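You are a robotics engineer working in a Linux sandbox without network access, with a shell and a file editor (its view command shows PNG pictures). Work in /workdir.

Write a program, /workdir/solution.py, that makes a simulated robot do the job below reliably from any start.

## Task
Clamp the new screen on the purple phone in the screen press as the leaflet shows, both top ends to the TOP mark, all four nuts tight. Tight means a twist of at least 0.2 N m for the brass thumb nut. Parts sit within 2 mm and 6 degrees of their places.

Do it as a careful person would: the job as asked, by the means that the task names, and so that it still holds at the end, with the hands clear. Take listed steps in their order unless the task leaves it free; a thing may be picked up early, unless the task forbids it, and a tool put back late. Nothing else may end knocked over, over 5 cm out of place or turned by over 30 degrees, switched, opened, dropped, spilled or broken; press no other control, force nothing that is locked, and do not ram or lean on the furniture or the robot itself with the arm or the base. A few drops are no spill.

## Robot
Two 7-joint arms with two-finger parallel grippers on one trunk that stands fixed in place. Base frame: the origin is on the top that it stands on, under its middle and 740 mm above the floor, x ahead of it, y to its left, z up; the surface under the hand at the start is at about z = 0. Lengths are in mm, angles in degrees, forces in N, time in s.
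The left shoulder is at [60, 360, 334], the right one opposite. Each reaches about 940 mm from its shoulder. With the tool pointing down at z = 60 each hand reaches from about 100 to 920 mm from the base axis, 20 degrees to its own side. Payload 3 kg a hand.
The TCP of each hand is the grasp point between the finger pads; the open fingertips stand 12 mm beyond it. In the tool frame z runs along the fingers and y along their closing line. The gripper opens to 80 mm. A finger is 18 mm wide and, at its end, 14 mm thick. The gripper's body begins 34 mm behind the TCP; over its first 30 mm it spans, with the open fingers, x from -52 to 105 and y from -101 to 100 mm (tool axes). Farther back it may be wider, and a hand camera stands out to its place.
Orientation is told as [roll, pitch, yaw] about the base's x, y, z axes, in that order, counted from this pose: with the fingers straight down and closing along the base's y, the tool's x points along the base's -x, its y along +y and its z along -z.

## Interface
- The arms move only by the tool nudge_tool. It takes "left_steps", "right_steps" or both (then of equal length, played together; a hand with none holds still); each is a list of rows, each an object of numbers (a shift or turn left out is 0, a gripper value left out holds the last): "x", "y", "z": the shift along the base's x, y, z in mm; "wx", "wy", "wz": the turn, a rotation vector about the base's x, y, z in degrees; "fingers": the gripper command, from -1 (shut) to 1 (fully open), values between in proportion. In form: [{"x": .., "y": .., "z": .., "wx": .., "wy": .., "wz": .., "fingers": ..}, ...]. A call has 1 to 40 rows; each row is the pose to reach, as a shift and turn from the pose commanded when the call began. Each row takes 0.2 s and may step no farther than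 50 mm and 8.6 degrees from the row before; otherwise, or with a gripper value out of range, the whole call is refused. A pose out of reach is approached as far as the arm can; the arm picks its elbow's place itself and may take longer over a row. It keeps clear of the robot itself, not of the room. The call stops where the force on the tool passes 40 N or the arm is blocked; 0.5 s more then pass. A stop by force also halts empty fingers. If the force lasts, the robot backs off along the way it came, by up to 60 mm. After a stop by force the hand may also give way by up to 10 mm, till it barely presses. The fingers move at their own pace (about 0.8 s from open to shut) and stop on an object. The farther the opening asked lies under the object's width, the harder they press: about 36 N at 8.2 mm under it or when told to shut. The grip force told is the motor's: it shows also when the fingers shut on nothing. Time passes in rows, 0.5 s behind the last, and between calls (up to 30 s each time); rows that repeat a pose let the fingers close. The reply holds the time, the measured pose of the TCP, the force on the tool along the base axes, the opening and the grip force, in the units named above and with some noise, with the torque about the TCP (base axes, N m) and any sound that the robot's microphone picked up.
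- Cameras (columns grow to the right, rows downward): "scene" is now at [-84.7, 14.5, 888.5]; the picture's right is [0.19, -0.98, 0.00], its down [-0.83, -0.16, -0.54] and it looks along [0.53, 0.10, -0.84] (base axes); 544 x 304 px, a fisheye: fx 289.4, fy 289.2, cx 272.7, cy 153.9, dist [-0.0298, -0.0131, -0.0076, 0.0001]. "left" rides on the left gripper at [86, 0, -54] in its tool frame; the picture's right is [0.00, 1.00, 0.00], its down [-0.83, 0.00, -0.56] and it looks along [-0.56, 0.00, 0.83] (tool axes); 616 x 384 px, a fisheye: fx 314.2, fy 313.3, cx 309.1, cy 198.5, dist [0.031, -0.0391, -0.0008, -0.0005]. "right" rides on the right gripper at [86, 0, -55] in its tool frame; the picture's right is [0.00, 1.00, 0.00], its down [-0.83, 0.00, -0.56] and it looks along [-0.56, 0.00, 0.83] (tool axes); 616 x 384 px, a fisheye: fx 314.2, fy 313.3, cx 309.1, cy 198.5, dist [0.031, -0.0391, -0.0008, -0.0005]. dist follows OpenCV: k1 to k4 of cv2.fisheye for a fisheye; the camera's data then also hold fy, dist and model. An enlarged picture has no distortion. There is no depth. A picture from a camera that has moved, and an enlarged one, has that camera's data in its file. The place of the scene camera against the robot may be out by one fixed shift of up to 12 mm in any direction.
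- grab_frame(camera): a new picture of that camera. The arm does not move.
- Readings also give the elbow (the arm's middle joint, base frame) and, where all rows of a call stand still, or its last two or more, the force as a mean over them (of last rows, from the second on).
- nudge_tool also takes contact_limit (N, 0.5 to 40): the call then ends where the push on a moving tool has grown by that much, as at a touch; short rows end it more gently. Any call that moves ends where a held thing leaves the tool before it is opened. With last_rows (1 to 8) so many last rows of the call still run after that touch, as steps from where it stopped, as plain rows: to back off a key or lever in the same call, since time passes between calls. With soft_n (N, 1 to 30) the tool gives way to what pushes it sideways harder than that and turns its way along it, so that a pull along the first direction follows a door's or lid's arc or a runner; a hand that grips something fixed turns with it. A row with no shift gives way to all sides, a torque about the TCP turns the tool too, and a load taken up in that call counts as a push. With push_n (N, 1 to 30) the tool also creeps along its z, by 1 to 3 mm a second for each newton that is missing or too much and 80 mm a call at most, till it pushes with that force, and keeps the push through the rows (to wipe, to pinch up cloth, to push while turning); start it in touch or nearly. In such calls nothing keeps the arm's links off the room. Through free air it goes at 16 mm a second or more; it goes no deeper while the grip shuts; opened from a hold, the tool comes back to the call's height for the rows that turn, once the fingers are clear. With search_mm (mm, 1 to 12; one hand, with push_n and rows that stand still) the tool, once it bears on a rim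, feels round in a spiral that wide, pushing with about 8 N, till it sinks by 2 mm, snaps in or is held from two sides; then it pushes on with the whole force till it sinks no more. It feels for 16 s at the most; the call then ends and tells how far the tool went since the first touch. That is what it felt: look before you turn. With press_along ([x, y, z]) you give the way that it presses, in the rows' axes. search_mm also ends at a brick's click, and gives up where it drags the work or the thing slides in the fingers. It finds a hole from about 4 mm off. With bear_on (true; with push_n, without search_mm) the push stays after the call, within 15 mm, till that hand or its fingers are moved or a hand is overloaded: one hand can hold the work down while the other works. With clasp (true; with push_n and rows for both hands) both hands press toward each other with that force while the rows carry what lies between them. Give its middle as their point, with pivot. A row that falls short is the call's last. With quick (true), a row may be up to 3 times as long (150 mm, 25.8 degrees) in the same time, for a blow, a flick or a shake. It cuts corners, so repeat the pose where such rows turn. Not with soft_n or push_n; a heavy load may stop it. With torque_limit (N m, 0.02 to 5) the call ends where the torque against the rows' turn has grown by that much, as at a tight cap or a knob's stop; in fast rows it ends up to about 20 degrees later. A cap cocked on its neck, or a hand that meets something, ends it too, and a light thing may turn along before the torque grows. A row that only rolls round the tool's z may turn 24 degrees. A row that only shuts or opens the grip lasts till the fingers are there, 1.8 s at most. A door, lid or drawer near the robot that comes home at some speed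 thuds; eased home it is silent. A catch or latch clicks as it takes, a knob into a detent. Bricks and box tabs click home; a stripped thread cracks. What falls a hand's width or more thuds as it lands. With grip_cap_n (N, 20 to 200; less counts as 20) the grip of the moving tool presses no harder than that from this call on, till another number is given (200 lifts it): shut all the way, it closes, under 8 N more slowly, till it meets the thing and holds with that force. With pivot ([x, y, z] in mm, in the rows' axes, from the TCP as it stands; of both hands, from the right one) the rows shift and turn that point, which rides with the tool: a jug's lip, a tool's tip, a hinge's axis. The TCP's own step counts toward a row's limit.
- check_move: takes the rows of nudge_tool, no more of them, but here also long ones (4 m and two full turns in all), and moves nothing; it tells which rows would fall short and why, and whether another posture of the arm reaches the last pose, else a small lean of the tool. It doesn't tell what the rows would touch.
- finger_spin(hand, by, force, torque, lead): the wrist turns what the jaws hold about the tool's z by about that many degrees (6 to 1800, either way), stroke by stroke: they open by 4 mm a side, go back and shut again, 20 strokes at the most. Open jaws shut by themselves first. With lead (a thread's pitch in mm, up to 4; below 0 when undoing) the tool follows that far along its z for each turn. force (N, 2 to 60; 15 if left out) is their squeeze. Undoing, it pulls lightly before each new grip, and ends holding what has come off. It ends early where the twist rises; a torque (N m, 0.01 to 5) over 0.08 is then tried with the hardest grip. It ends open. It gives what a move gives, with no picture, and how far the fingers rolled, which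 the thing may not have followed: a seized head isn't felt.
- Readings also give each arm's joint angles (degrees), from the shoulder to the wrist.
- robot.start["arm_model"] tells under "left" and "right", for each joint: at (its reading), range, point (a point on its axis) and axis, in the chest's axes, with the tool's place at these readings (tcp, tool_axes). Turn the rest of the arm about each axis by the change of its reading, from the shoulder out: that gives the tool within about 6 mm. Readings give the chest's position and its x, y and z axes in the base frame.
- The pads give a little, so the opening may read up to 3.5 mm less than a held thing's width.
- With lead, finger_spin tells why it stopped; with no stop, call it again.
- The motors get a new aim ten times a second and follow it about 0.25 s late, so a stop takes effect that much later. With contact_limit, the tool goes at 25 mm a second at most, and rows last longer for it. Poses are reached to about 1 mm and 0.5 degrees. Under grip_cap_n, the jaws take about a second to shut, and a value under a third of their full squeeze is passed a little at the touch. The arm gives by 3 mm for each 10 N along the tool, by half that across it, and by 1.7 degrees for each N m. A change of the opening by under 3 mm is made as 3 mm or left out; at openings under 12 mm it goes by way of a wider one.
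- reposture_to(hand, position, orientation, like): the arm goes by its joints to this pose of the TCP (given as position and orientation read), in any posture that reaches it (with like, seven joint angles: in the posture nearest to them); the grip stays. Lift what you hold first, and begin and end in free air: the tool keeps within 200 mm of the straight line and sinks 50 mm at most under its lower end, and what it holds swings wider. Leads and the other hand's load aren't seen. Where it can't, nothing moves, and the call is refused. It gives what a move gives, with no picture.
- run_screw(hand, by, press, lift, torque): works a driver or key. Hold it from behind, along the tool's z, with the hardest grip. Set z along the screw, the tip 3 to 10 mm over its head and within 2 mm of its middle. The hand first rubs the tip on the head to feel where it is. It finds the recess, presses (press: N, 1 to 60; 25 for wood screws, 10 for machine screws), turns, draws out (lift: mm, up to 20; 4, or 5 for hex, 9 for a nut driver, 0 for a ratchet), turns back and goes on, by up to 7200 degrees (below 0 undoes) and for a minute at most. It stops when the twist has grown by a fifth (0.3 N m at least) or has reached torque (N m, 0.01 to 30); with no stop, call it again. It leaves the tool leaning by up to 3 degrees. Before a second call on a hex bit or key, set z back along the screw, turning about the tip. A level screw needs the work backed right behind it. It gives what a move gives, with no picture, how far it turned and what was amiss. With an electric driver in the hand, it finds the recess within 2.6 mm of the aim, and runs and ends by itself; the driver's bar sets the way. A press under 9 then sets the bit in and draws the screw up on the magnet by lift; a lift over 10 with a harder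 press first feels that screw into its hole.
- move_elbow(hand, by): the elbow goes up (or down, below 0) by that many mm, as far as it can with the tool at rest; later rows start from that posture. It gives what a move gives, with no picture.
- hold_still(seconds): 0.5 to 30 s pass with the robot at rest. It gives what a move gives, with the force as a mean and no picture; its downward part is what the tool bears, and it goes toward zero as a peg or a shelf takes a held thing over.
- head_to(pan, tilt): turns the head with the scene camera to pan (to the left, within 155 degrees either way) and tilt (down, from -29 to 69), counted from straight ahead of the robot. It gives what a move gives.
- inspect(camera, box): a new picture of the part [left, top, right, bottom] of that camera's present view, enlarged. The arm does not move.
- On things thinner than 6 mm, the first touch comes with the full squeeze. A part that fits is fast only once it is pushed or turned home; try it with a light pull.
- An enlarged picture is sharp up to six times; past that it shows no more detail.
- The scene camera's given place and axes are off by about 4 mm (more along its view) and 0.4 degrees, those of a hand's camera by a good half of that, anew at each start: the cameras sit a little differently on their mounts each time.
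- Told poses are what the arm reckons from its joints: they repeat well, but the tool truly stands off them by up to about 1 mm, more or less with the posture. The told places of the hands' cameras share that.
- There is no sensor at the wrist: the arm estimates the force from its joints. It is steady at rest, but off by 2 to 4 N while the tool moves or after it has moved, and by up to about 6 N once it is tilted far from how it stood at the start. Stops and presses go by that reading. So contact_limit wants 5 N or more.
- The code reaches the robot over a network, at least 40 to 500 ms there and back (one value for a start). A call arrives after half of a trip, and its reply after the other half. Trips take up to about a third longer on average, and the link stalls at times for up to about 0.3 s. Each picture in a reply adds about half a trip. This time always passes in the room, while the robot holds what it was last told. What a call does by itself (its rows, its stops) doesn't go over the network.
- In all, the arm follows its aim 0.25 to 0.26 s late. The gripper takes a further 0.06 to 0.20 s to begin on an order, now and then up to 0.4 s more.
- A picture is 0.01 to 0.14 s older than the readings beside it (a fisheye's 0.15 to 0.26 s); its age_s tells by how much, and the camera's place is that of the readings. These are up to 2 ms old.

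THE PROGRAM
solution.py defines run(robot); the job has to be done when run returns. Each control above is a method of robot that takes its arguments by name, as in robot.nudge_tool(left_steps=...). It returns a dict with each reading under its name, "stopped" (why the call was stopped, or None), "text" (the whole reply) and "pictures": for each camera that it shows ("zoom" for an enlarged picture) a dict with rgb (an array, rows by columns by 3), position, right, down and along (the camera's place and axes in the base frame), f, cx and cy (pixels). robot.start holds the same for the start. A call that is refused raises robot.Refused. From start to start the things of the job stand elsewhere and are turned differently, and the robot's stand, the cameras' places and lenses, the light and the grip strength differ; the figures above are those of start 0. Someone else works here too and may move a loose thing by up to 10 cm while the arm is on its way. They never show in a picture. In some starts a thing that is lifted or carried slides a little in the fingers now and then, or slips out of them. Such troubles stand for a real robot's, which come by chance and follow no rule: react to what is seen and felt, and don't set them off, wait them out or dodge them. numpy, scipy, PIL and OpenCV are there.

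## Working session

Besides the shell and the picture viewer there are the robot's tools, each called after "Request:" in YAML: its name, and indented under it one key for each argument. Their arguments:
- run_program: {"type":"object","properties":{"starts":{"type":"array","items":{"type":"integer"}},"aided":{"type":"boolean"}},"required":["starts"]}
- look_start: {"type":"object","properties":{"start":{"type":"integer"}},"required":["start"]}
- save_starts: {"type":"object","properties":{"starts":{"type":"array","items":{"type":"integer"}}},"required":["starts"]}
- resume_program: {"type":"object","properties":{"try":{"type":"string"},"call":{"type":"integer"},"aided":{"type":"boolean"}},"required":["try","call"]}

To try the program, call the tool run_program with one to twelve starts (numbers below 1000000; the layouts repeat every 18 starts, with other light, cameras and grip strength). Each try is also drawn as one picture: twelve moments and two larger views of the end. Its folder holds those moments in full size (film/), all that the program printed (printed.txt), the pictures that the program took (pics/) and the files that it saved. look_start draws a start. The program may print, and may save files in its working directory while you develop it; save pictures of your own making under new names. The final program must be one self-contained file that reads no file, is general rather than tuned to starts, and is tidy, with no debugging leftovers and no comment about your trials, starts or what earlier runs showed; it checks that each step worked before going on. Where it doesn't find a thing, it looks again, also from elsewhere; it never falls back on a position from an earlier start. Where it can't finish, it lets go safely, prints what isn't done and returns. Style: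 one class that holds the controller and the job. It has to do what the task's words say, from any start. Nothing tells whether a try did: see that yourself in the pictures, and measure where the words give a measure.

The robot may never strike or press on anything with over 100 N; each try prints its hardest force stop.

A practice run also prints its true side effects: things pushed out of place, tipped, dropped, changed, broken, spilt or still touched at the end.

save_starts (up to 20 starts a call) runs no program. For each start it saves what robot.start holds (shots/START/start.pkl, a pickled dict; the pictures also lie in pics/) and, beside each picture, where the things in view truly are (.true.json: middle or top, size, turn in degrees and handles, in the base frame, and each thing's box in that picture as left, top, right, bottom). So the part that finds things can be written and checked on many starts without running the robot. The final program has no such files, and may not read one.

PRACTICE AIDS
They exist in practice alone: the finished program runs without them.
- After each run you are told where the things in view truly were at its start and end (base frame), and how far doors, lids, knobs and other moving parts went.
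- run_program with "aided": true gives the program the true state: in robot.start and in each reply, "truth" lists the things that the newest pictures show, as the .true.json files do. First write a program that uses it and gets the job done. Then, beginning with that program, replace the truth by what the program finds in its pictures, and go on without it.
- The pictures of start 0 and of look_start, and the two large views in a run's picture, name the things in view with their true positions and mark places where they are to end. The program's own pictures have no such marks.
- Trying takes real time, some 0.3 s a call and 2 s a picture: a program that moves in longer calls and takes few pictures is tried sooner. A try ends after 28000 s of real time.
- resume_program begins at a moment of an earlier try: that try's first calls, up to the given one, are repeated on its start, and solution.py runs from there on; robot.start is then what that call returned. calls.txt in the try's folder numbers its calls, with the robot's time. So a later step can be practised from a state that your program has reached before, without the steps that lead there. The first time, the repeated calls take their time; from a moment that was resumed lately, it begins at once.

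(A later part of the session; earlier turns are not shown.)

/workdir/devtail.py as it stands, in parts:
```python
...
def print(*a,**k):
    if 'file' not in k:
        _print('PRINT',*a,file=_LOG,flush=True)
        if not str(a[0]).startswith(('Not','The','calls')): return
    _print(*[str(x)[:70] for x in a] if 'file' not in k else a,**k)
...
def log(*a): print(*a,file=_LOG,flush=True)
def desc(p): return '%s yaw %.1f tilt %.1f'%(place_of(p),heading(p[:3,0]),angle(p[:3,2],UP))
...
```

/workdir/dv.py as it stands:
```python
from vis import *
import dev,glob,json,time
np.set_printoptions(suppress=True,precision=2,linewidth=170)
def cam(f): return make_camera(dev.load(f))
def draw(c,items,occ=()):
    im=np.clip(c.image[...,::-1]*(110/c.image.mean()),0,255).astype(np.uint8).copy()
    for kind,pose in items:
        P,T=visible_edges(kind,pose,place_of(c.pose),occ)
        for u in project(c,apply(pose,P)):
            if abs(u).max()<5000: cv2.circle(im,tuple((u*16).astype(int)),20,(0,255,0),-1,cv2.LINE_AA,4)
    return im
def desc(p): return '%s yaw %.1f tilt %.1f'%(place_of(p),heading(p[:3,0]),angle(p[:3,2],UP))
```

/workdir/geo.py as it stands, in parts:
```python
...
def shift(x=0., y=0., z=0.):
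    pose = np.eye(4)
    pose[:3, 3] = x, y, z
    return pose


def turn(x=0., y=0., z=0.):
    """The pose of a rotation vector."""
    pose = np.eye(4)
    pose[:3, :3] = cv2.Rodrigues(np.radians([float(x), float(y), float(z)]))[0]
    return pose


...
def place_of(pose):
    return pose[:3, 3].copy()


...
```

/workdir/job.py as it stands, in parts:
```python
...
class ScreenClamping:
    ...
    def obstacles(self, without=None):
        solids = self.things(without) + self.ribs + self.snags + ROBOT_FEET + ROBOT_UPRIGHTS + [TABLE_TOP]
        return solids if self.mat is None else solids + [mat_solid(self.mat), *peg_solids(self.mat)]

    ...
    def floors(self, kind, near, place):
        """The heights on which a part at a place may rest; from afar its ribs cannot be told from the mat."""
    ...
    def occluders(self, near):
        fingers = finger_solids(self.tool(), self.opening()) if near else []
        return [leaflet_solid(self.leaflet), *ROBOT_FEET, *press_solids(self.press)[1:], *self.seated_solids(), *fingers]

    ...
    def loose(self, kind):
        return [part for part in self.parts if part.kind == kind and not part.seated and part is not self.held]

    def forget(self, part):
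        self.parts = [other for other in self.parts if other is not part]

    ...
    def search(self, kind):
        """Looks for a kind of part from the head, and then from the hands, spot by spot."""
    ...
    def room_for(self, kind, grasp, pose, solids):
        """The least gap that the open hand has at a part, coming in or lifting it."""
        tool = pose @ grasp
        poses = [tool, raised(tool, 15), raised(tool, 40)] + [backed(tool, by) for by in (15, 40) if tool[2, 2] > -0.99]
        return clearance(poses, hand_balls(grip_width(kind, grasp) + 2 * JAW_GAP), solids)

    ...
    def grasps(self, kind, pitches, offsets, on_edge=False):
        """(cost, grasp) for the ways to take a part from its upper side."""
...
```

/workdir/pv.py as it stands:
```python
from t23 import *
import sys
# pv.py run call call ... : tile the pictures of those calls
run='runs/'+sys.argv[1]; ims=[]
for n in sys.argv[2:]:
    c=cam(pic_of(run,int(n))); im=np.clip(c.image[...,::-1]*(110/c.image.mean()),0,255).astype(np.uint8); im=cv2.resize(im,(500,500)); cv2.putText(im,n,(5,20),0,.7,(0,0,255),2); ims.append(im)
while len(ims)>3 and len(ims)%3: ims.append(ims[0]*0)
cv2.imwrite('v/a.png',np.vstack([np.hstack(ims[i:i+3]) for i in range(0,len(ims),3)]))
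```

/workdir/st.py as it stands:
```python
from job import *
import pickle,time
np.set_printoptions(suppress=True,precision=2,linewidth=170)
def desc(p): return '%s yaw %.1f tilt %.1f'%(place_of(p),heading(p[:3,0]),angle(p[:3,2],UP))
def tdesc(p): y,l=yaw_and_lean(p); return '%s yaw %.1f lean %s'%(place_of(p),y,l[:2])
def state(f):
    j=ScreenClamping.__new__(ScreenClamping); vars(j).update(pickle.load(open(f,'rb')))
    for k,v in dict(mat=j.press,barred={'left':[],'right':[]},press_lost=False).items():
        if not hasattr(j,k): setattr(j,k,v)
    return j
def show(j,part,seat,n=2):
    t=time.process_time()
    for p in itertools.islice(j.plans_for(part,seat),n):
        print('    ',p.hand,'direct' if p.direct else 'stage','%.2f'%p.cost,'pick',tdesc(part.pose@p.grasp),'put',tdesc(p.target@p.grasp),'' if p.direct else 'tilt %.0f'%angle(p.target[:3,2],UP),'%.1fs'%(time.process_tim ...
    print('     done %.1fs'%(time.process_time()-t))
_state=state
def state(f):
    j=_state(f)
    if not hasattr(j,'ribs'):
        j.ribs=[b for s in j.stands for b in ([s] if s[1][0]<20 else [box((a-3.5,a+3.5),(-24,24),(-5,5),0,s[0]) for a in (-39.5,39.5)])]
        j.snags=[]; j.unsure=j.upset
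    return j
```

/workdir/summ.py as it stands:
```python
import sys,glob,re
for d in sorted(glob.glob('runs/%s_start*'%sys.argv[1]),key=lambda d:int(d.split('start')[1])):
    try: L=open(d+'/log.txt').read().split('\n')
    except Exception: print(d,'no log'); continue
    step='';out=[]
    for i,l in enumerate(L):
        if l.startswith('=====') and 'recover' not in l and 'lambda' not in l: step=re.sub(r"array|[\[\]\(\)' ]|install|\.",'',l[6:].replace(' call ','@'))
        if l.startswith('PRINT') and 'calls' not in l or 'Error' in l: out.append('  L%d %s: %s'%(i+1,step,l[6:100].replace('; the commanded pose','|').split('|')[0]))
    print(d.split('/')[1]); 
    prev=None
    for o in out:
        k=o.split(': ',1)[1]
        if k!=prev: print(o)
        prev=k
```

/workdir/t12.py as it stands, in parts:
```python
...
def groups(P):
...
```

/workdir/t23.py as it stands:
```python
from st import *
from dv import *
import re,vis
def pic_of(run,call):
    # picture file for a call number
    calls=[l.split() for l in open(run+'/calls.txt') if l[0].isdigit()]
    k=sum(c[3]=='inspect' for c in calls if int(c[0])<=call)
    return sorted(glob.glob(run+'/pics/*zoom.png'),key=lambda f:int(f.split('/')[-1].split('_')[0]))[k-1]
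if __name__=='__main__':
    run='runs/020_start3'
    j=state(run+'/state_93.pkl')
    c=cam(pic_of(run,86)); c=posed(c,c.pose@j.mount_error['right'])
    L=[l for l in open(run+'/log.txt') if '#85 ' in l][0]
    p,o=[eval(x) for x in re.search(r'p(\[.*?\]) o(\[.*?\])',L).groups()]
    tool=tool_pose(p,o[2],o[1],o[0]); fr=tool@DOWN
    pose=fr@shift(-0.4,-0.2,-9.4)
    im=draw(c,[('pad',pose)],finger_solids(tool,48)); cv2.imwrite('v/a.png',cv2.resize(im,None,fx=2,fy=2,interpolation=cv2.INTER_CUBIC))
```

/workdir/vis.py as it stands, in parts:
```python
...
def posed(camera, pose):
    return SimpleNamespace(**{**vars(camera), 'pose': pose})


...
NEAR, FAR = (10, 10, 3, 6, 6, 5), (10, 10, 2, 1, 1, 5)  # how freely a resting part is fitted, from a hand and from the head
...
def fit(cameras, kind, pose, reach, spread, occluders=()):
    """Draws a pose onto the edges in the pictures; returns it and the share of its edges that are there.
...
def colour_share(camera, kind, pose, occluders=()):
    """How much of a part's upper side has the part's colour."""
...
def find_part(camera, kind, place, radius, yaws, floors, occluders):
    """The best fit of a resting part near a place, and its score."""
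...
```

View /workdir/v/a.png

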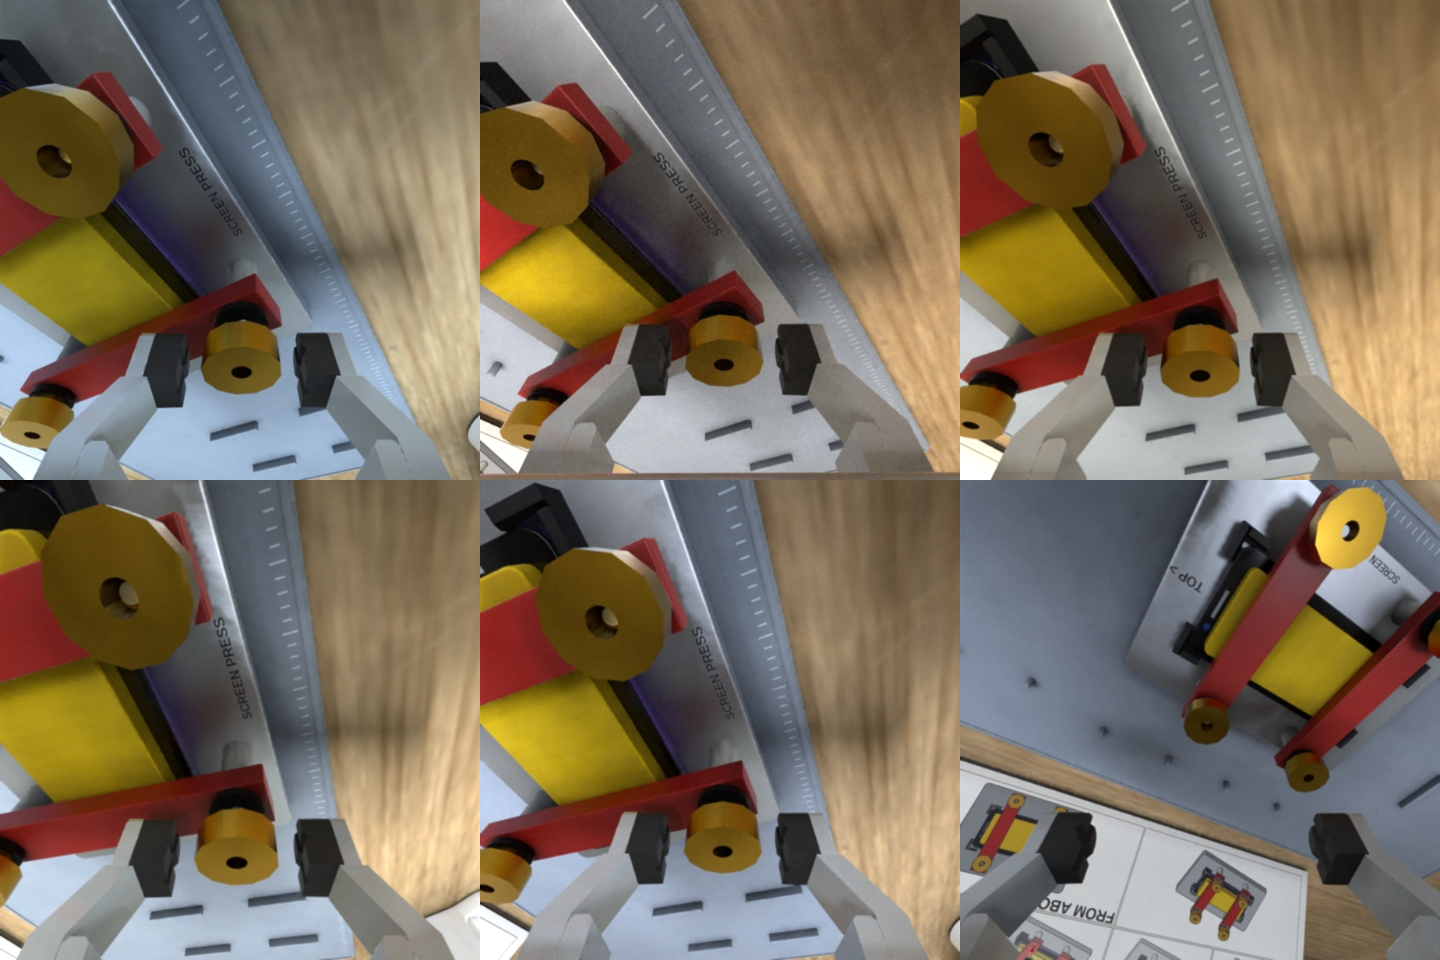

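```bash
cd /workdir && python summ.py 022 | cut -c1-150
```

```text
022_start4
  L624 nut,38,-52@424: a move was stopped in row 6 (left hand): the held thing left the tool
  L793 nut,-38,-52@509: the press is not where it was
  L823 nut,38,52@550: a move was stopped in row 6 (right hand): the held thing left the tool
  L1004 tighten38,52@649: The screen is clamped and all four nuts are tight.
022_start5
  L437 washer,38,-52@281: a move was stopped in row 7 (left hand): the held thing left the tool
  L565 washer,38,52@379: there is no way to take the washer
  L656 washer,38,52@379: Not done: fit the washer (1), fit the nut (4), tighten the nut (4)
022_start6
  L608 nut,-38,52@389: a move was stopped in row 5 (left hand): the held thing left the tool
  L762 nut,38,52@489: the nut is not where it was
  L884 nut,38,52@489: Not done: fit the nut (1), tighten the nut (4)
022_start7
  L102 screen,0,0@49: a move was stopped in row 4 (right hand): the held thing left the tool
  L689 nut,-38,52@437: ish PRESS MOVED [313. -65.] [312. -63.]
  L746 nut,-38,-52@470: the press is not where it was
  L939 tighten38,52@605: The screen is clamped and all four nuts are tight.
022_start8
  L888 tighten38,52@549: The screen is clamped and all four nuts are tight.
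022_start9
  L674 nut,-38,-52@413: the press is not where it was
  L841 tighten-38,-52@535: ish PRESS MOVED [313. -65.] [311. -64.]
  L893 tighten38,52@565: The screen is clamped and all four nuts are tight.
022_start10
  L160 sleeve,38,-52@92: the sleeve has moved
  L174 sleeve,38,-52@92: the sleeve is not where it was
  L711 nut,-38,-52@444: ish PRESS MOVED [313. -15.] [312. -13.]
  L895 tighten38,52@559: The screen is clamped and all four nuts are tight.
022_start11
  L590 nut,38,-52@396: a move was stopped in row 4 (left hand): the held thing left the tool
  L761 nut,-38,-52@482: the press is not where it was
  L817 nut,38,52@527: ish PRESS MOVED [263.  35.] [263.  37.]
  L984 tighten38,52@639: The screen is clamped and all four nuts are tight.
022_start12
  L675 nut,-38,-52@429: the nut has moved
  L685 nut,-38,-52@429: the nut is not where it was
  L717 nut,-38,-52@429: the press is not where it was
  L807 tighten38,-52@533: ish PRESS MOVED [263.  35.] [262.  37.]
  L949 tighten38,52@606: The screen is clamped and all four nuts are tight.
022_start13
  L654 nut,-38,52@405: ish PRESS MOVED [313. -15.] [312. -13.]
  L894 tighten38,52@569: The screen is clamped and all four nuts are tight.
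022_start14
  L115 screen,0,0@54: a move was stopped in row 9 (right hand): the held thing left the tool
  L173 screen,0,0@54: the screen is not where it was
  L645 screen,0,0@54: Not done: fit the screen (1), fit the pad (1), fit the sleeve (4), fit the bar (2), fit the wa
022_start16
  L543 nut,38,-52@353: a move was stopped in row 7 (left hand): the held thing left the tool
  L709 nut,-38,-52@435: the press is not where it was
  L756 nut,38,52@474: ish PRESS MOVED [313.  35.] [311.  35.]
  L786 nut,38,52@474: the press is not where it was
  L935 tighten38,52@570: The screen is clamped and all four nuts are tight.
```

```bash
cd /workdir && sed -n 100,135p runs/022_start14/log.txt | cut -c1-220; echo ......; sed -n 160,215p runs/022_start14/log.txt | cut -c1-220
```

```text
   #56 t79 reposture_to r  p[263.0, 34.8, 135.1] o[-0.1, 0.3, 89.9] F[-0.7, -0.4, 0.8] w80.0 g0 el[109, -268, 644] q7=-26 q4=148 q3=4
   #57 t81 nudge_tool r  p[307.2, 269.8, 133.4] o[-0.1, -0.1, 90.0] F[-0.5, 0.7, 0.5] w80.0 g0 el[160, -129, 542] q7=-20 q4=97 q3=4
   #58 inspect {'camera': 'right', 'box': [163, 8, 455, 300]}
STOCK 1.4s 
     screen [308.34 269.4   11.  ] yaw -92.0 tilt 0.0 0.97 TRUE [308.0, 270.0, 11.0] yaw -92.0 tilt 0
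PLAN True screen direct right cost 0.37 pick [308.34 269.4   21.5 ] yaw 88.0 lean [ 0. -0.] put [263.15  34.95  36.  ] yaw 90.0 lean [ 0. -0.]
   #62 t85 nudge_tool r  p[308.5, 269.7, 49.3] o[0.0, 0.0, 88.0] F[-0.3, 0.5, 2.4] w71.0 g0 el[173, -102, 500] q7=-17 q4=96 q3=3
   #63 inspect {'camera': 'right', 'box': [117, 0, 501, 384]}
  fit sight_again screen 0.83 d[-0.05  0.68 -1.  ] r[ 0.1   0.36 -0.01]
  fit sight_again screen 0.82 d[-0.03  0.08  0.03] r[ 0.01 -0.    0.04]
   #64 t88 nudge_tool r {'contact_limit': 8} p[308.4, 269.4, 21.1] o[0.0, 0.0, 88.0] F[0.5, -0.5, 1.4] w71.0 g0 el[173, -93, 483] q7=-18 q4=94 q3=2
FELT d[ 0.12 -0.2  -0.4 ] r[ 0.   -0.   -0.02]
   #65 t89 nudge_tool r {'grip_cap_n': 22} p[308.4, 269.4, 21.2] o[0.0, 0.0, 88.0] F[0.6, -0.5, 1.5] w63.0 g19 el[173, -93, 484] q7=-18 q4=95 q3=2
   #66 t91 nudge_tool r  p[308.4, 269.7, 59.1] o[0.0, 0.0, 88.0] F[-1.7, 1.2, 0.2] w63.0 g20 el[169, -105, 506] q7=-18 q4=96 q3=3
   #68 t94 nudge_tool r  p[264.8, 42.9, 84.5] o[0.1, -0.1, 90.1] F[-1.1, 0.1, 1.5] w35.3 g0 el[133, -226, 623] q7=-26 q4=146 q3=3 STOP stopped in row 9 (right hand): the held thing left the tool; the commanded pose is no
PRINT a move was stopped in row 9 (right hand): the held thing left the tool; the commanded pose is now the measured one
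===== recover call 68
   #69 t95 nudge_tool r  p[264.7, 43.3, 84.5] o[0.1, -0.1, 90.1] F[-0.7, -0.1, 0.6] w42.2 g0 el[133, -226, 623] q7=-26 q4=146 q3=3
   #71 t97 nudge_tool r  p[265.0, 43.0, 125.3] o[0.1, -0.1, 90.1] F[-0.4, -0.5, 0.3] w42.2 g0 el[116, -256, 638] q7=-27 q4=147 q3=4
   #73 t99 nudge_tool r  p[265.1, 43.6, 178.9] o[0.1, -0.1, 90.1] F[-0.5, 1.4, 0.8] w80.0 g0 el[94, -293, 652] q7=-27 q4=146 q3=4
   #74 inspect {'camera': 'right', 'box': [117, 0, 501, 384]}
STOCK 4.5s 
     sleeve [429.44 114.88  14.  ] yaw -34.0 tilt 0.0 0.92 TRUE [429.0, 115.0, 14.0] yaw -123.0 tilt 0 
     sleeve [382.52 126.72  14.  ] yaw 69.6 tilt 0.0 0.93 TRUE [382.0, 127.0, 14.0] yaw -142.0 tilt 0
   #76 t123 nudge_tool r  p[262.6, 35.4, 140.1] o[-0.1, -0.2, -180.0] F[-0.2, 0.5, 2.5] w80.0 g0 el[108, -272, 645] q7=-117 q4=148 q3=7
   #77 inspect {'camera': 'right', 'box': [127, 0, 493, 366]}
  fit sight_press press 0.79 d[ 0.35 -0.09  0.04] r[-0.03 -0.1   0.01]
PRESS d[ 0.35 -0.09  0.04] r[-0.03 -0.1   0.01]
  fit <genexpr> screen 0.45 d[-0.08 -0.81 -0.55] r[-0.03 -3.62 -0.22]
SEAT screen None
   #79 t128 nudge_tool r  p[434.1, -308.7, 252.6] o[0.0, 0.4, 23.4] F[-0.2, -0.3, 1.8] w80.0 g0 el[13, -379, 657] q7=-13 q4=155 q3=-5
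   #80 t130 nudge_tool r  p[460.3, -360.4, 269.8] o[0.0, 0.2, 0.2] F[-0.8, 1.0, 0.0] w80.0 g0 el[25, -373, 658] q7=2 q4=150 q3=-6
   #81 t132 nudge_tool r  p[370.2, -360.3, 660.2] o[0.0, 0.2, -0.2] F[-1.0, 0.8, 1.1] w80.0 g0 el[-40, -377, 644] q7=3 q4=100 q3=-4
   #83 grab_frame {'camera': 'scene'}
   #84 inspect {'camera': 'scene', 'box': [189, 72, 355, 238]}
   #85 inspect {'camera': 'scene', 'box': [116, 75, 276, 235]}
......
     nut [ 412.06 -156.8    10.5 ] yaw -26.7 tilt 0.0 0.80 TRUE [411.0, -156.0, 11.0] yaw 9.0 tilt 0 
     nut [ 176.74 -250.07   10.5 ] yaw -17.8 tilt 0.0 0.82 TRUE [318.0, -241.0, 11.0] yaw -82.0 tilt 0 
     washer [ 278.27 -275.88   11.5 ] yaw 112.9 tilt 0.0 0.88 TRUE [278.0, -275.0, 12.0] yaw -90.0 tilt 0 
     washer [ 218.01 -230.76   11.5 ] yaw 132.3 tilt 0.0 0.91 TRUE [218.0, -230.0, 12.0] yaw -90.0 tilt 0 
     washer [ 217.99 -275.88   11.5 ] yaw 105.1 tilt 0.0 0.91 TRUE [218.0, -275.0, 12.0] yaw -90.0 tilt 0
   #87 t147 nudge_tool r  p[459.8, -359.4, 269.9] o[0.0, 0.2, -0.2] F[-0.4, 0.2, 0.8] w80.0 g0 el[24, -372, 658] q7=2 q4=151 q3=-6
   #89 t152 nudge_tool r  p[260.2, 37.8, 154.2] o[0.2, -0.1, 156.8] F[-0.3, 0.5, 1.4] w80.0 g0 el[101, -281, 648] q7=-93 q4=148 q3=8
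   #90 t154 nudge_tool r  p[230.4, 97.4, 137.3] o[0.1, -0.2, 180.0] F[0.8, 0.1, -0.7] w80.0 g0 el[118, -240, 632] q7=-108 q4=140 q3=12
   #91 inspect {'camera': 'right', 'box': [163, 8, 454, 299]}
STOCK 2.6s
   #93 t158 nudge_tool r  p[230.3, 96.5, 206.9] o[0.0, -0.2, 179.9] F[1.2, -1.3, -0.1] w80.0 g0 el[90, -281, 649] q7=-110 q4=138 q3=14
   #94 inspect {'camera': 'right', 'box': [125, 0, 490, 364]}
STOCK 3.9s
PRINT the screen is not where it was
===== recover call 94
   #96 t163 nudge_tool r  p[230.1, 97.3, 212.1] o[0.1, -0.2, 179.9] F[0.7, -1.0, 0.6] w80.0 g0 el[89, -283, 650] q7=-110 q4=138 q3=14
   #98 t168 nudge_tool r  p[430.2, -300.0, 262.3] o[0.3, 0.2, 23.6] F[-0.9, 0.1, 0.8] w80.0 g0 el[4, -375, 655] q7=-14 q4=155 q3=-2
   #99 t169 nudge_tool r  p[460.3, -359.8, 270.0] o[0.0, -0.1, 0.1] F[-1.5, 0.0, 0.3] w80.0 g0 el[24, -367, 659] q7=1 q4=151 q3=-4
   #100 t172 nudge_tool r  p[370.4, -359.3, 659.9] o[0.0, 0.1, 0.1] F[0.6, -2.1, 1.7] w80.0 g0 el[-41, -368, 645] q7=1 q4=100 q3=-2
   #102 grab_frame {'camera': 'scene'}
   #103 inspect {'camera': 'scene', 'box': [189, 72, 355, 238]}
   #104 inspect {'camera': 'scene', 'box': [116, 75, 276, 235]}
   #105 inspect {'camera': 'scene', 'box': [269, 75, 429, 235]}
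STOCK 4.2s 
     screen [230.63  97.26  17.  ] yaw -179.0 tilt 0.0 0.53 TRUE [270.0, 77.0, 29.0] yaw -90.0 tilt 3 
     bar [ 253.32 -115.67    8.  ] yaw -180.0 tilt 0.0 0.91 TRUE [253.0, -115.0, 8.0] yaw -90.0 tilt 0 
     bar [ 253.34 -170.95    8.  ] yaw 2.0 tilt 0.0 0.93 TRUE [253.0, -170.0, 8.0] yaw -88.0 tilt 0 
     nut [ 318.38 -242.02   10.5 ] yaw 174.6 tilt 0.0 0.72 TRUE [318.0, -241.0, 11.0] yaw -82.0 tilt 0 
     nut [ 378.79 -115.63   10.5 ] yaw -30.5 tilt 0.0 0.76 TRUE [378.0, -115.0, 11.0] yaw -90.0 tilt 0 
     nut [ 412.03 -156.83   10.5 ] yaw -42.4 tilt 0.0 0.77 TRUE [411.0, -156.0, 11.0] yaw 9.0 tilt 0 
     nut [ 176.87 -250.13   10.5 ] yaw -47.3 tilt 0.0 0.82 TRUE [318.0, -241.0, 11.0] yaw -82.0 tilt 0 
     sleeve [464.    13.94  11.  ] yaw -94.2 tilt 0.0 0.66 TRUE [459.0, 15.0, 7.0] yaw -92.0 tilt 90 
     sleeve [430.59 115.28  14.  ] yaw -9.5 tilt 0.0 0.78 TRUE [429.0, 115.0, 14.0] yaw -123.0 tilt 0 
     sleeve [383.2  127.33  14.  ] yaw -12.8 tilt 0.0 0.83 TRUE [382.0, 127.0, 14.0] yaw -142.0 tilt 0 
     sleeve [449.62 225.56  11.  ] yaw -8.1 tilt 0.0 0.83 TRUE [446.0, 224.0, 14.0] yaw -135.0 tilt 0 
     washer [ 217.85 -230.93   11.5 ] yaw 60.7 tilt 0.0 0.88 TRUE [218.0, -230.0, 12.0] yaw -90.0 tilt 0 
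     washer [ 278.28 -230.85   11.5 ] yaw 124.3 tilt 0.0 0.90 TRUE [278.0, -230.0, 12.0] yaw -90.0 tilt 0
STOCK 2.4s 
     pad [443.32 325.06   5.  ] yaw 81.9 tilt 0.0 0.84 TRUE [440.0, 323.0, 8.0] yaw -98.0 tilt 0 
     sleeve [460.01  14.24   7.  ] yaw -0.9 tilt 90.0 0.70 TRUE [459.0, 15.0, 7.0] yaw -92.0 tilt 90 
     sleeve [430.65 115.41  14.  ] yaw -17.9 tilt 0.0 0.83 TRUE [429.0, 115.0, 14.0] yaw -123.0 tilt 0
STOCK 2.8s 
     bar [ 253.49 -115.64    8.  ] yaw 0.0 tilt 0.0 0.92 TRUE [253.0, -115.0, 8.0] yaw -90.0 tilt 0 
     bar [ 253.43 -170.92    8.  ] yaw 2.0 tilt 0.0 0.94 TRUE [253.0, -170.0, 8.0] yaw -88.0 tilt 0 
     nut [ 318.36 -242.01   10.5 ] yaw -134.7 tilt 0.0 0.74 TRUE [318.0, -241.0, 11.0] yaw -82.0 tilt 0 
     nut [ 381.07 -116.2    10.5 ] yaw -140.6 tilt 0.0 0.79 TRUE [378.0, -115.0, 11.0] yaw -90.0 tilt 0 
     nut [ 412.06 -156.81   10.5 ] yaw -17.1 tilt 0.0 0.80 TRUE [411.0, -156.0, 11.0] yaw 9.0 tilt 0 
     nut [ 176.74 -250.03   10.5 ] yaw -21.1 tilt 0.0 0.83 TRUE [318.0, -241.0, 11.0] yaw -82.0 tilt 0 
     washer [ 278.27 -275.9    11.5 ] yaw 112.1 tilt 0.0 0.88 TRUE [278.0, -275.0, 12.0] yaw -90.0 tilt 0 
     washer [ 218.01 -230.77   11.5 ] yaw 133.0 tilt 0.0 0.91 TRUE [218.0, -230.0, 12.0] yaw -90.0 tilt 0 
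     washer [ 217.97 -275.88   11.5 ] yaw 96.7 tilt 0.0 0.91 TRUE [218.0, -275.0, 12.0] yaw -90.0 tilt 0
   #106 t187 nudge_tool r  p[460.0, -359.8, 270.4] o[0.0, 0.1, 0.1] F[2.2, -1.2, 0.9] w80.0 g0 el[24, -366, 659] q7=1 q4=151 q3=-3
   #108 t192 nudge_tool r  p[260.1, 37.9, 154.2] o[-0.2, 0.0, 156.8] F[1.6, -0.7, 1.0] w80.0 g0 el[101, -281, 648] q7=-93 q4=148 q3=12
   #109 t193 nudge_tool r  p[230.1, 97.1, 137.2] o[-0.2, -0.1, 180.0] F[-0.3, 0.5, 0.7] w80.0 g0 el[121, -241, 632] q7=-107 q4=140 q3=16
   #110 inspect {'camera': 'right', 'box': [163, 7, 455, 299]}
STOCK 2.5s
```

```bash
cd /workdir && python pv.py 022_start14 74 77 91 && ls runs/022_start14 runs/022_start14/film | head -60
```

```text
runs/022_start14:
calls.txt
film
film.png
log.txt
pics
printed.txt
solution.py
state_0.pkl
state_113.pkl
state_132.pkl
state_151.pkl
state_170.pkl
state_190.pkl
state_209.pkl
state_228.pkl
state_247.pkl
state_268.pkl
state_27.pkl
state_287.pkl
state_289.pkl
state_54.pkl
state_68.pkl
state_94.pkl

runs/022_start14/film:
00_0s.png
01_24s.png
02_56s.png
03_94s.png
04_134s.png
05_173s.png
06_213s.png
07_266s.png
08_326s.png
09_405s.png
10_483s.png
11_558s.png
```

View /workdir/v/a.png

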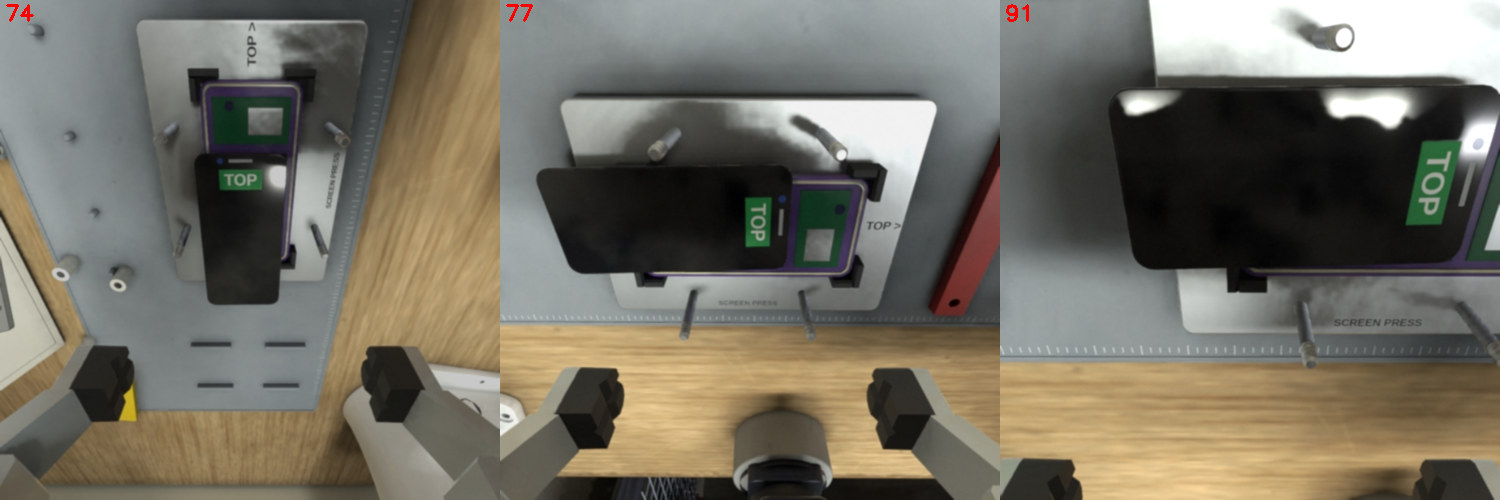

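```bash
cd /workdir && cat > t35.py <<'E'
from t23 import *
import sys
def setup(run,st,call):
    j=state('%s/state_%d.pkl'%(run,st))
    L=open(run+'/log.txt').read().split('\n')
    i=[k for k,l in enumerate(L) if l.startswith('   #%d inspect'%call)][0]
    hand=re.search(r"'camera': '(\w+)'",L[i]).group(1)
    l=[l for l in L[:i] if ' p[' in l][-1]
    p,o=[eval(x) for x in re.search(r'p(\[.*?\]) o(\[.*?\])',l).groups()]
    w=float(re.search(r' w([\d.]+)',l).group(1))
    j.hand=hand; j.reading={hand+'_position':p,hand+'_orientation':o,hand+'_grip_width':w}
    c=cam(pic_of(run,call)); c=posed(c,c.pose@j.mount_error[hand])
    return j,c
if __name__=='__main__':
    run='runs/022_start14'
    ims=[]
    for call in (74,77,91):
        j,c=setup(run,68,call); part=j.held; j.held=None; j.forget(part)
        occ=j.occluders(True)
        place=np.array([265,43,30.])
        for off in ((0,0,0),(0,50,0)):
            fl=j.floors('screen',True,place+off)
            pose,score=find_part(c,'screen',place+off,27,-90+np.arange(-30,31,5),fl,occ)
            print(call,fl,desc(pose),score)
        pose=shift(270,77,29)@turn(z=-90)@turn(y=3)
        pose,score=fit([c],'screen',pose,3,NEAR,occ); print('   from truth',desc(pose),score,colour_share(c,'screen',pose,occ))
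        ims.append(draw(c,[('screen',pose)],occ))
    cv2.imwrite('v/a.png',np.hstack([cv2.resize(i,(600,600)) for i in ims]))
E
python t35.py
```

```text
74 [3, 10, 16, 24] [271.96  77.83  19.45] yaw -88.1 tilt 10.4 0.5868536864369468
74 [3, 10, 16, 24] [270.64  77.73  26.5 ] yaw -89.6 tilt 3.3 0.8596767595712361
   from truth [270.62  77.53  27.02] yaw -89.6 tilt 3.0 0.8564408922572678 0.9583333333333334
77 [3, 10, 16, 24] [266.11  77.14  17.91] yaw -88.6 tilt 9.2 0.681997843030949
77 [3, 10, 16, 24] [266.69  82.54  19.16] yaw -90.0 tilt 6.1 0.5976385917466076
   from truth [270.36  77.5   29.02] yaw -89.6 tilt 1.9 0.7758228874342551 0.9583333333333334
91 [3, 10, 16, 24] [270.18  61.84  26.79] yaw -90.2 tilt 11.2 0.5975959153626239
91 [3, 10, 16, 24] [270.26  77.15  28.21] yaw -89.6 tilt 2.7 0.8115008146484419
   from truth [270.26  77.13  28.27] yaw -89.6 tilt 2.8 0.8106034593915713 1.0
```

```bash
cd /workdir && sed -n 430,452p runs/022_start5/log.txt | cut -c1-220; echo ......; sed -n 552,580p runs/022_start5/log.txt | cut -c1-220; ls runs/022_start5/*.pkl | tr '\n' ' '; cat t33.py; grep -m1 CAL runs/022_start5/log.txt
```

```text
  fit sight_again washer 0.94 d[0.24 0.06 0.35] r[ 0.  0. -0.]
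  fit sight_again washer 0.96 d[0.08 0.02 0.07] r[ 0.    0.01 -0.  ]
   #291 t471 nudge_tool l {'contact_limit': 8} p[217.6, -229.1, 21.6] o[-0.3, 0.0, 179.8] F[0.2, 0.5, 2.2] w27.0 g0 el[227, 137, 504] q7=-81 q4=109 q3=30
FELT d[-0.26  0.17  0.3 ] r[ 0.3  -0.    0.16]
   #292 t472 nudge_tool l {'grip_cap_n': 200} p[217.6, -229.1, 21.7] o[-0.3, 0.0, 179.8] F[0.1, 0.5, 2.2] w18.6 g43 el[227, 137, 504] q7=-81 q4=109 q3=30
   #293 t474 nudge_tool l  p[217.6, -228.8, 59.3] o[-0.3, 0.0, 179.8] F[-0.4, 0.5, 1.0] w18.6 g43 el[222, 152, 526] q7=-82 q4=111 q3=33
   #295 t476 nudge_tool l  p[209.7, -3.6, 82.8] o[0.0, 0.1, -179.7] F[0.9, 1.0, 0.2] w0.0 g33 el[158, 270, 632] q7=-92 q4=156 q3=45 STOP stopped in row 7 (left hand): the held thing left the tool; the commanded pose is n
PRINT a move was stopped in row 7 (left hand): the held thing left the tool; the commanded pose is now the measured one
===== recover call 295
   #296 t477 nudge_tool l  p[209.6, -3.7, 82.7] o[0.0, 0.1, -179.7] F[0.9, 0.7, 0.3] w8.1 g0 el[158, 270, 632] q7=-92 q4=156 q3=45
   #298 t480 nudge_tool l  p[209.8, -3.8, 124.4] o[0.0, 0.1, -179.7] F[0.6, 1.9, 0.4] w8.1 g0 el[80, 285, 651] q7=-115 q4=158 q3=60
   #300 t482 nudge_tool l  p[209.9, -54.8, 192.7] o[-20.1, 0.1, -180.0] F[0.9, -0.4, 1.7] w79.9 g0 el[130, 272, 641] q7=-97 q4=133 q3=61
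   #301 inspect {'camera': 'left', 'box': [115, 0, 499, 384]}
STOCK 0.6s 
     washer [196.   -43.17  12.78] yaw -2.3 tilt 14.9 1.02 TRUE [198.0, -44.0, 17.0] yaw 133.0 tilt 0
   #303 t486 reposture_to l  p[209.7, -55.2, 193.4] o[-20.1, 0.0, 179.9] F[1.9, 0.1, 0.3] w79.9 g0 el[91, 260, 643] q7=-104 q4=133 q3=-2
   #304 t489 nudge_tool l  p[210.2, -14.9, 148.6] o[-1.7, 4.7, -112.5] F[-0.3, 0.2, 0.6] w79.9 g0 el[86, 296, 653] q7=-41 q4=152 q3=-2
   #305 t491 nudge_tool l  p[210.6, -1.7, 133.7] o[0.1, -0.1, -90.0] F[-1.4, 0.5, 1.8] w79.9 g0 el[86, 299, 654] q7=-22 q4=158 q3=-1
   #306 inspect {'camera': 'left', 'box': [114, 0, 498, 384]}
  fit sight_press press 0.92 d[ 0.14 -0.04  0.25] r[ 0.06 -0.06  0.01]
PRESS d[ 0.14 -0.04  0.25] r[ 0.06 -0.06  0.01]
   #307 inspect {'camera': 'left', 'box': [209, 89, 401, 282]}
  fit <genexpr> washer 0.29 d[-0.39  0.99  0.22] r[-1.01  0.91 -0.01]
......
   #375 t599 nudge_tool l  p[215.5, 72.9, 95.1] o[0.1, -12.4, -179.9] F[-0.2, -1.0, 1.4] w26.7 g0 el[92, 295, 652] q7=-144 q4=164 q3=22
   #377 t601 nudge_tool l  p[240.1, 73.9, 128.6] o[0.1, -19.9, 180.0] F[0.5, -1.4, 0.7] w79.9 g0 el[86, 311, 656] q7=-149 q4=158 q3=17
   #378 inspect {'camera': 'left', 'box': [114, 0, 498, 384]}
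  fit sight_press press 0.92 d[ 0.6  -0.08 -0.14] r[ 0.03 -0.07  0.08]
PRESS d[ 0.6  -0.08 -0.14] r[ 0.03 -0.07  0.08]
   #379 inspect {'camera': 'left', 'box': [210, 90, 402, 282]}
  fit <genexpr> washer 0.94 d[-0.46  0.45  0.24] r[-0.06  0.13  0.  ]
SEAT washer d[-0.46  0.45  0.24] r[-0.06  0.13  0.  ]
===== install ['washer', array([38., 52.])] call 379
   #381 t609 nudge_tool l  p[195.9, -43.3, 107.6] o[0.0, 0.1, 150.0] F[0.0, 0.8, -0.6] w79.9 g0 el[114, 256, 639] q7=-133 q4=152 q3=24
   #382 inspect {'camera': 'left', 'box': [196, 66, 416, 286]}
STOCK 0.5s 
     washer [198.19 -43.6   17.5 ] yaw -6.5 tilt 0.0 1.01 TRUE [198.0, -44.0, 17.0] yaw 133.0 tilt 0
PRINT there is no way to take the washer
===== recover call 382
   #384 t617 nudge_tool l  p[195.4, -43.4, 124.6] o[0.0, 0.1, 150.1] F[0.0, 0.7, -0.9] w79.9 g0 el[101, 268, 645] q7=-136 q4=152 q3=25
   #386 t624 nudge_tool l  p[198.3, -43.3, 112.3] o[0.0, 0.1, 150.1] F[-0.5, 1.3, -0.1] w79.9 g0 el[112, 259, 640] q7=-134 q4=152 q3=24
   #387 inspect {'camera': 'left', 'box': [197, 66, 417, 286]}
STOCK 0.7s 
     washer [198.17 -43.74  17.5 ] yaw -30.4 tilt 0.0 1.01 TRUE [198.0, -44.0, 17.0] yaw 133.0 tilt 0
PRINT there is no way to take the washer
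===== recover call 387
   #389 t632 nudge_tool l  p[198.3, -43.3, 124.9] o[0.0, 0.1, 150.1] F[-1.5, 1.5, -1.2] w79.9 g0 el[102, 268, 645] q7=-136 q4=152 q3=25
   #391 t639 nudge_tool l  p[198.2, -44.1, 112.7] o[0.2, -0.4, 150.0] F[-0.8, -0.1, 0.7] w79.9 g0 el[112, 259, 640] q7=-135 q4=151 q3=25
   #392 inspect {'camera': 'left', 'box': [195, 65, 415, 285]}
STOCK 0.5s 
     washer [198.14 -43.56  17.5 ] yaw -41.3 tilt 0.0 1.01 TRUE [198.0, -44.0, 17.0] yaw 133.0 tilt 0
PRINT there is no way to take the washer
===== recover call 392
runs/022_start5/state_0.pkl runs/022_start5/state_121.pkl runs/022_start5/state_144.pkl runs/022_start5/state_170.pkl runs/022_start5/state_211.pkl runs/022_start5/state_259.pkl runs/022_start5/state_26.pkl runs/022_start5/state_281.pkl runs/022_start5/state_295.pkl runs/022_start5/state_331.pkl runs/022_start5/state_355.pkl runs/022_start5/state_379.pkl runs/022_start5/state_382.pkl runs/022_start5/state_387.pkl runs/022_start5/state_392.pkl runs/022_start5/state_397.pkl runs/022_start5/state_402.pkl runs/022_start5/state_407.pkl runs/022_start5/state_412.pkl runs/022_start5/state_417.pkl runs/022_start5/state_422.pkl runs/022_start5/state_427.pkl runs/022_start5/state_432.pkl runs/022_start5/state_437.pkl runs/022_start5/state_439.pkl runs/022_start5/state_53.pkl runs/022_start5/state_76.pkl runs/022_start5/state_97.pkl from st import *
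j=state('runs/020_start14/state_363.pkl'); j.held=None
p=j.loose('sleeve')[0]; S=j.obstacles(p)
print(desc(j.press),desc(j.leaflet))
opts=j.round_options(p); print(len(opts))
seen=set()
for c,g,T in opts:
    k=tdesc(p.pose@g)
    if k in seen: continue
    seen.add(k)
    gaps=[j.room_for('sleeve',g,p.pose,[s]) for s in S]; i=int(np.argmin(gaps))
    if len(seen)%4==0: print('%.2f'%c,k,len(T),'gap %.1f'%gaps[i],place_of(S[i][0]),S[i][1])
CAL right d[-1.31  0.82  0.36] r[-0.02 -0.06 -0.02] [262.78  35.52  16.5 ] yaw -90.4 tilt 0.0 0.5s
```

```bash
cd /workdir && python pv.py 022_start5 301 382 378
```

```text
(no output)
```

View /workdir/v/a.png

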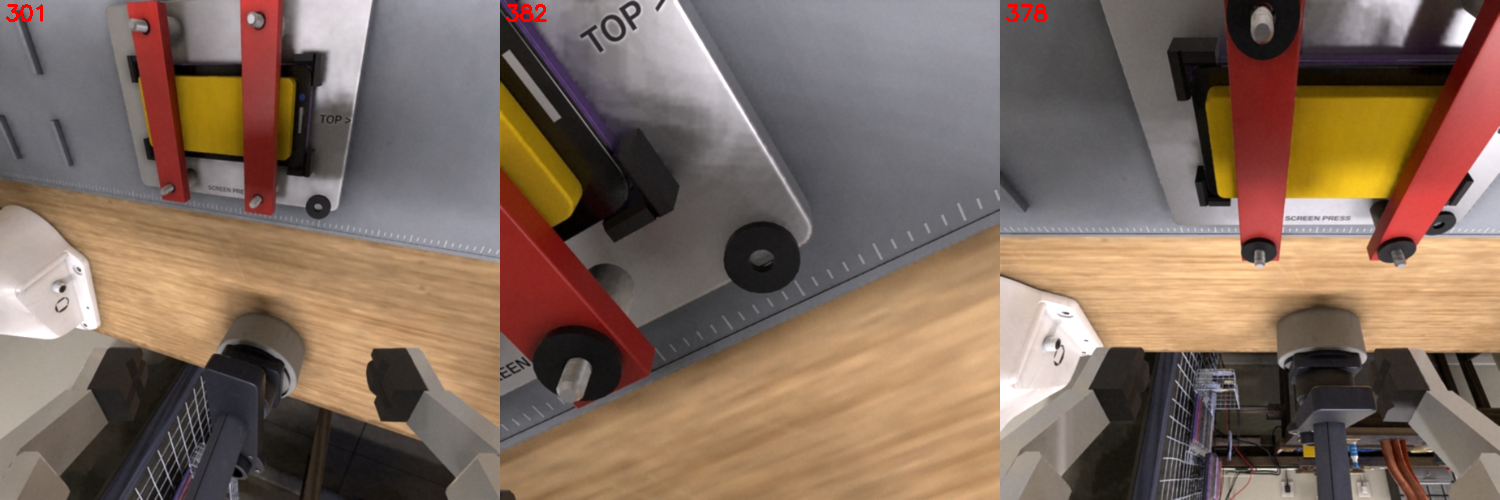

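```bash
cd /workdir && grep -h "PRINT calls" runs/022_start*/log.txt; nproc; cat > t36.py <<'E'
from st import *
j=state('runs/022_start5/state_382.pkl'); j.held=None
p=j.loose('washer')[0]; S=j.obstacles(p)
print(desc(p.pose))
best=max((j.room_for('washer',g,p.pose,S),i) for i,(c,g) in enumerate(j.grasps('washer',(0,),(0,))))
print(best)
g=list(j.grasps('washer',(0,),(0,)))[best[1]][1]
gaps=[j.room_for('washer',g,p.pose,[s]) for s in S]; i=int(np.argmin(gaps)); print(gaps[i],place_of(S[i][0]),S[i][1])
E
python t36.py; grep -n "press_solids" job.py vis.py | cut -c1-170
```

```text
PRINT calls {'calls': 578, 'pics': 133} cpu 67 real 4401
PRINT calls {'calls': 653, 'pics': 140} cpu 72 real 4826
PRINT calls {'calls': 620, 'pics': 139} cpu 67 real 4848
PRINT calls {'calls': 587, 'pics': 130} cpu 79 real 4540
PRINT calls {'calls': 293, 'pics': 83} cpu 212 real 1274
PRINT calls {'calls': 589, 'pics': 139} cpu 66 real 4808
PRINT calls {'calls': 664, 'pics': 140} cpu 73 real 4325
PRINT calls {'calls': 449, 'pics': 94} cpu 215 real 1773
PRINT calls {'calls': 596, 'pics': 136} cpu 70 real 3330
PRINT calls {'calls': 622, 'pics': 135} cpu 59 real 4305
PRINT calls {'calls': 563, 'pics': 134} cpu 54 real 4338
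PRINT calls {'calls': 581, 'pics': 133} cpu 59 real 4190
2
[198.19 -43.6   17.5 ] yaw -6.5 tilt 0.0
(np.float64(0.3000000000000007), 27)
0.3000000000000007 [262.78  35.52   8.25] [95.   67.5   8.25]
job.py:192:            solids += press_solids(self.press)
job.py:207:        for solid in press_solids(self.press)[:1] + self.seated_solids():
job.py:408:        return [leaflet_solid(self.leaflet), *ROBOT_FEET, *press_solids(self.press)[1:], *self.seated_solids(), *fingers]
job.py:700:        in_press = distance(press_solids(self.press)[0], place_of(part.pose) * (1, 1, 0)) < 1
job.py:851:        hiding = press_solids(self.press)[1:] + [part_solid(part.kind, part.pose) for part in others]
job.py:958:            self.unsure |= distance(press_solids(self.press)[0], place_of(dropped.pose) * (1, 1, 0)) < 20
vis.py:370:            for solid in press_solids(pose) if kind == 'press' else [part_solid(kind, pose)]:
```

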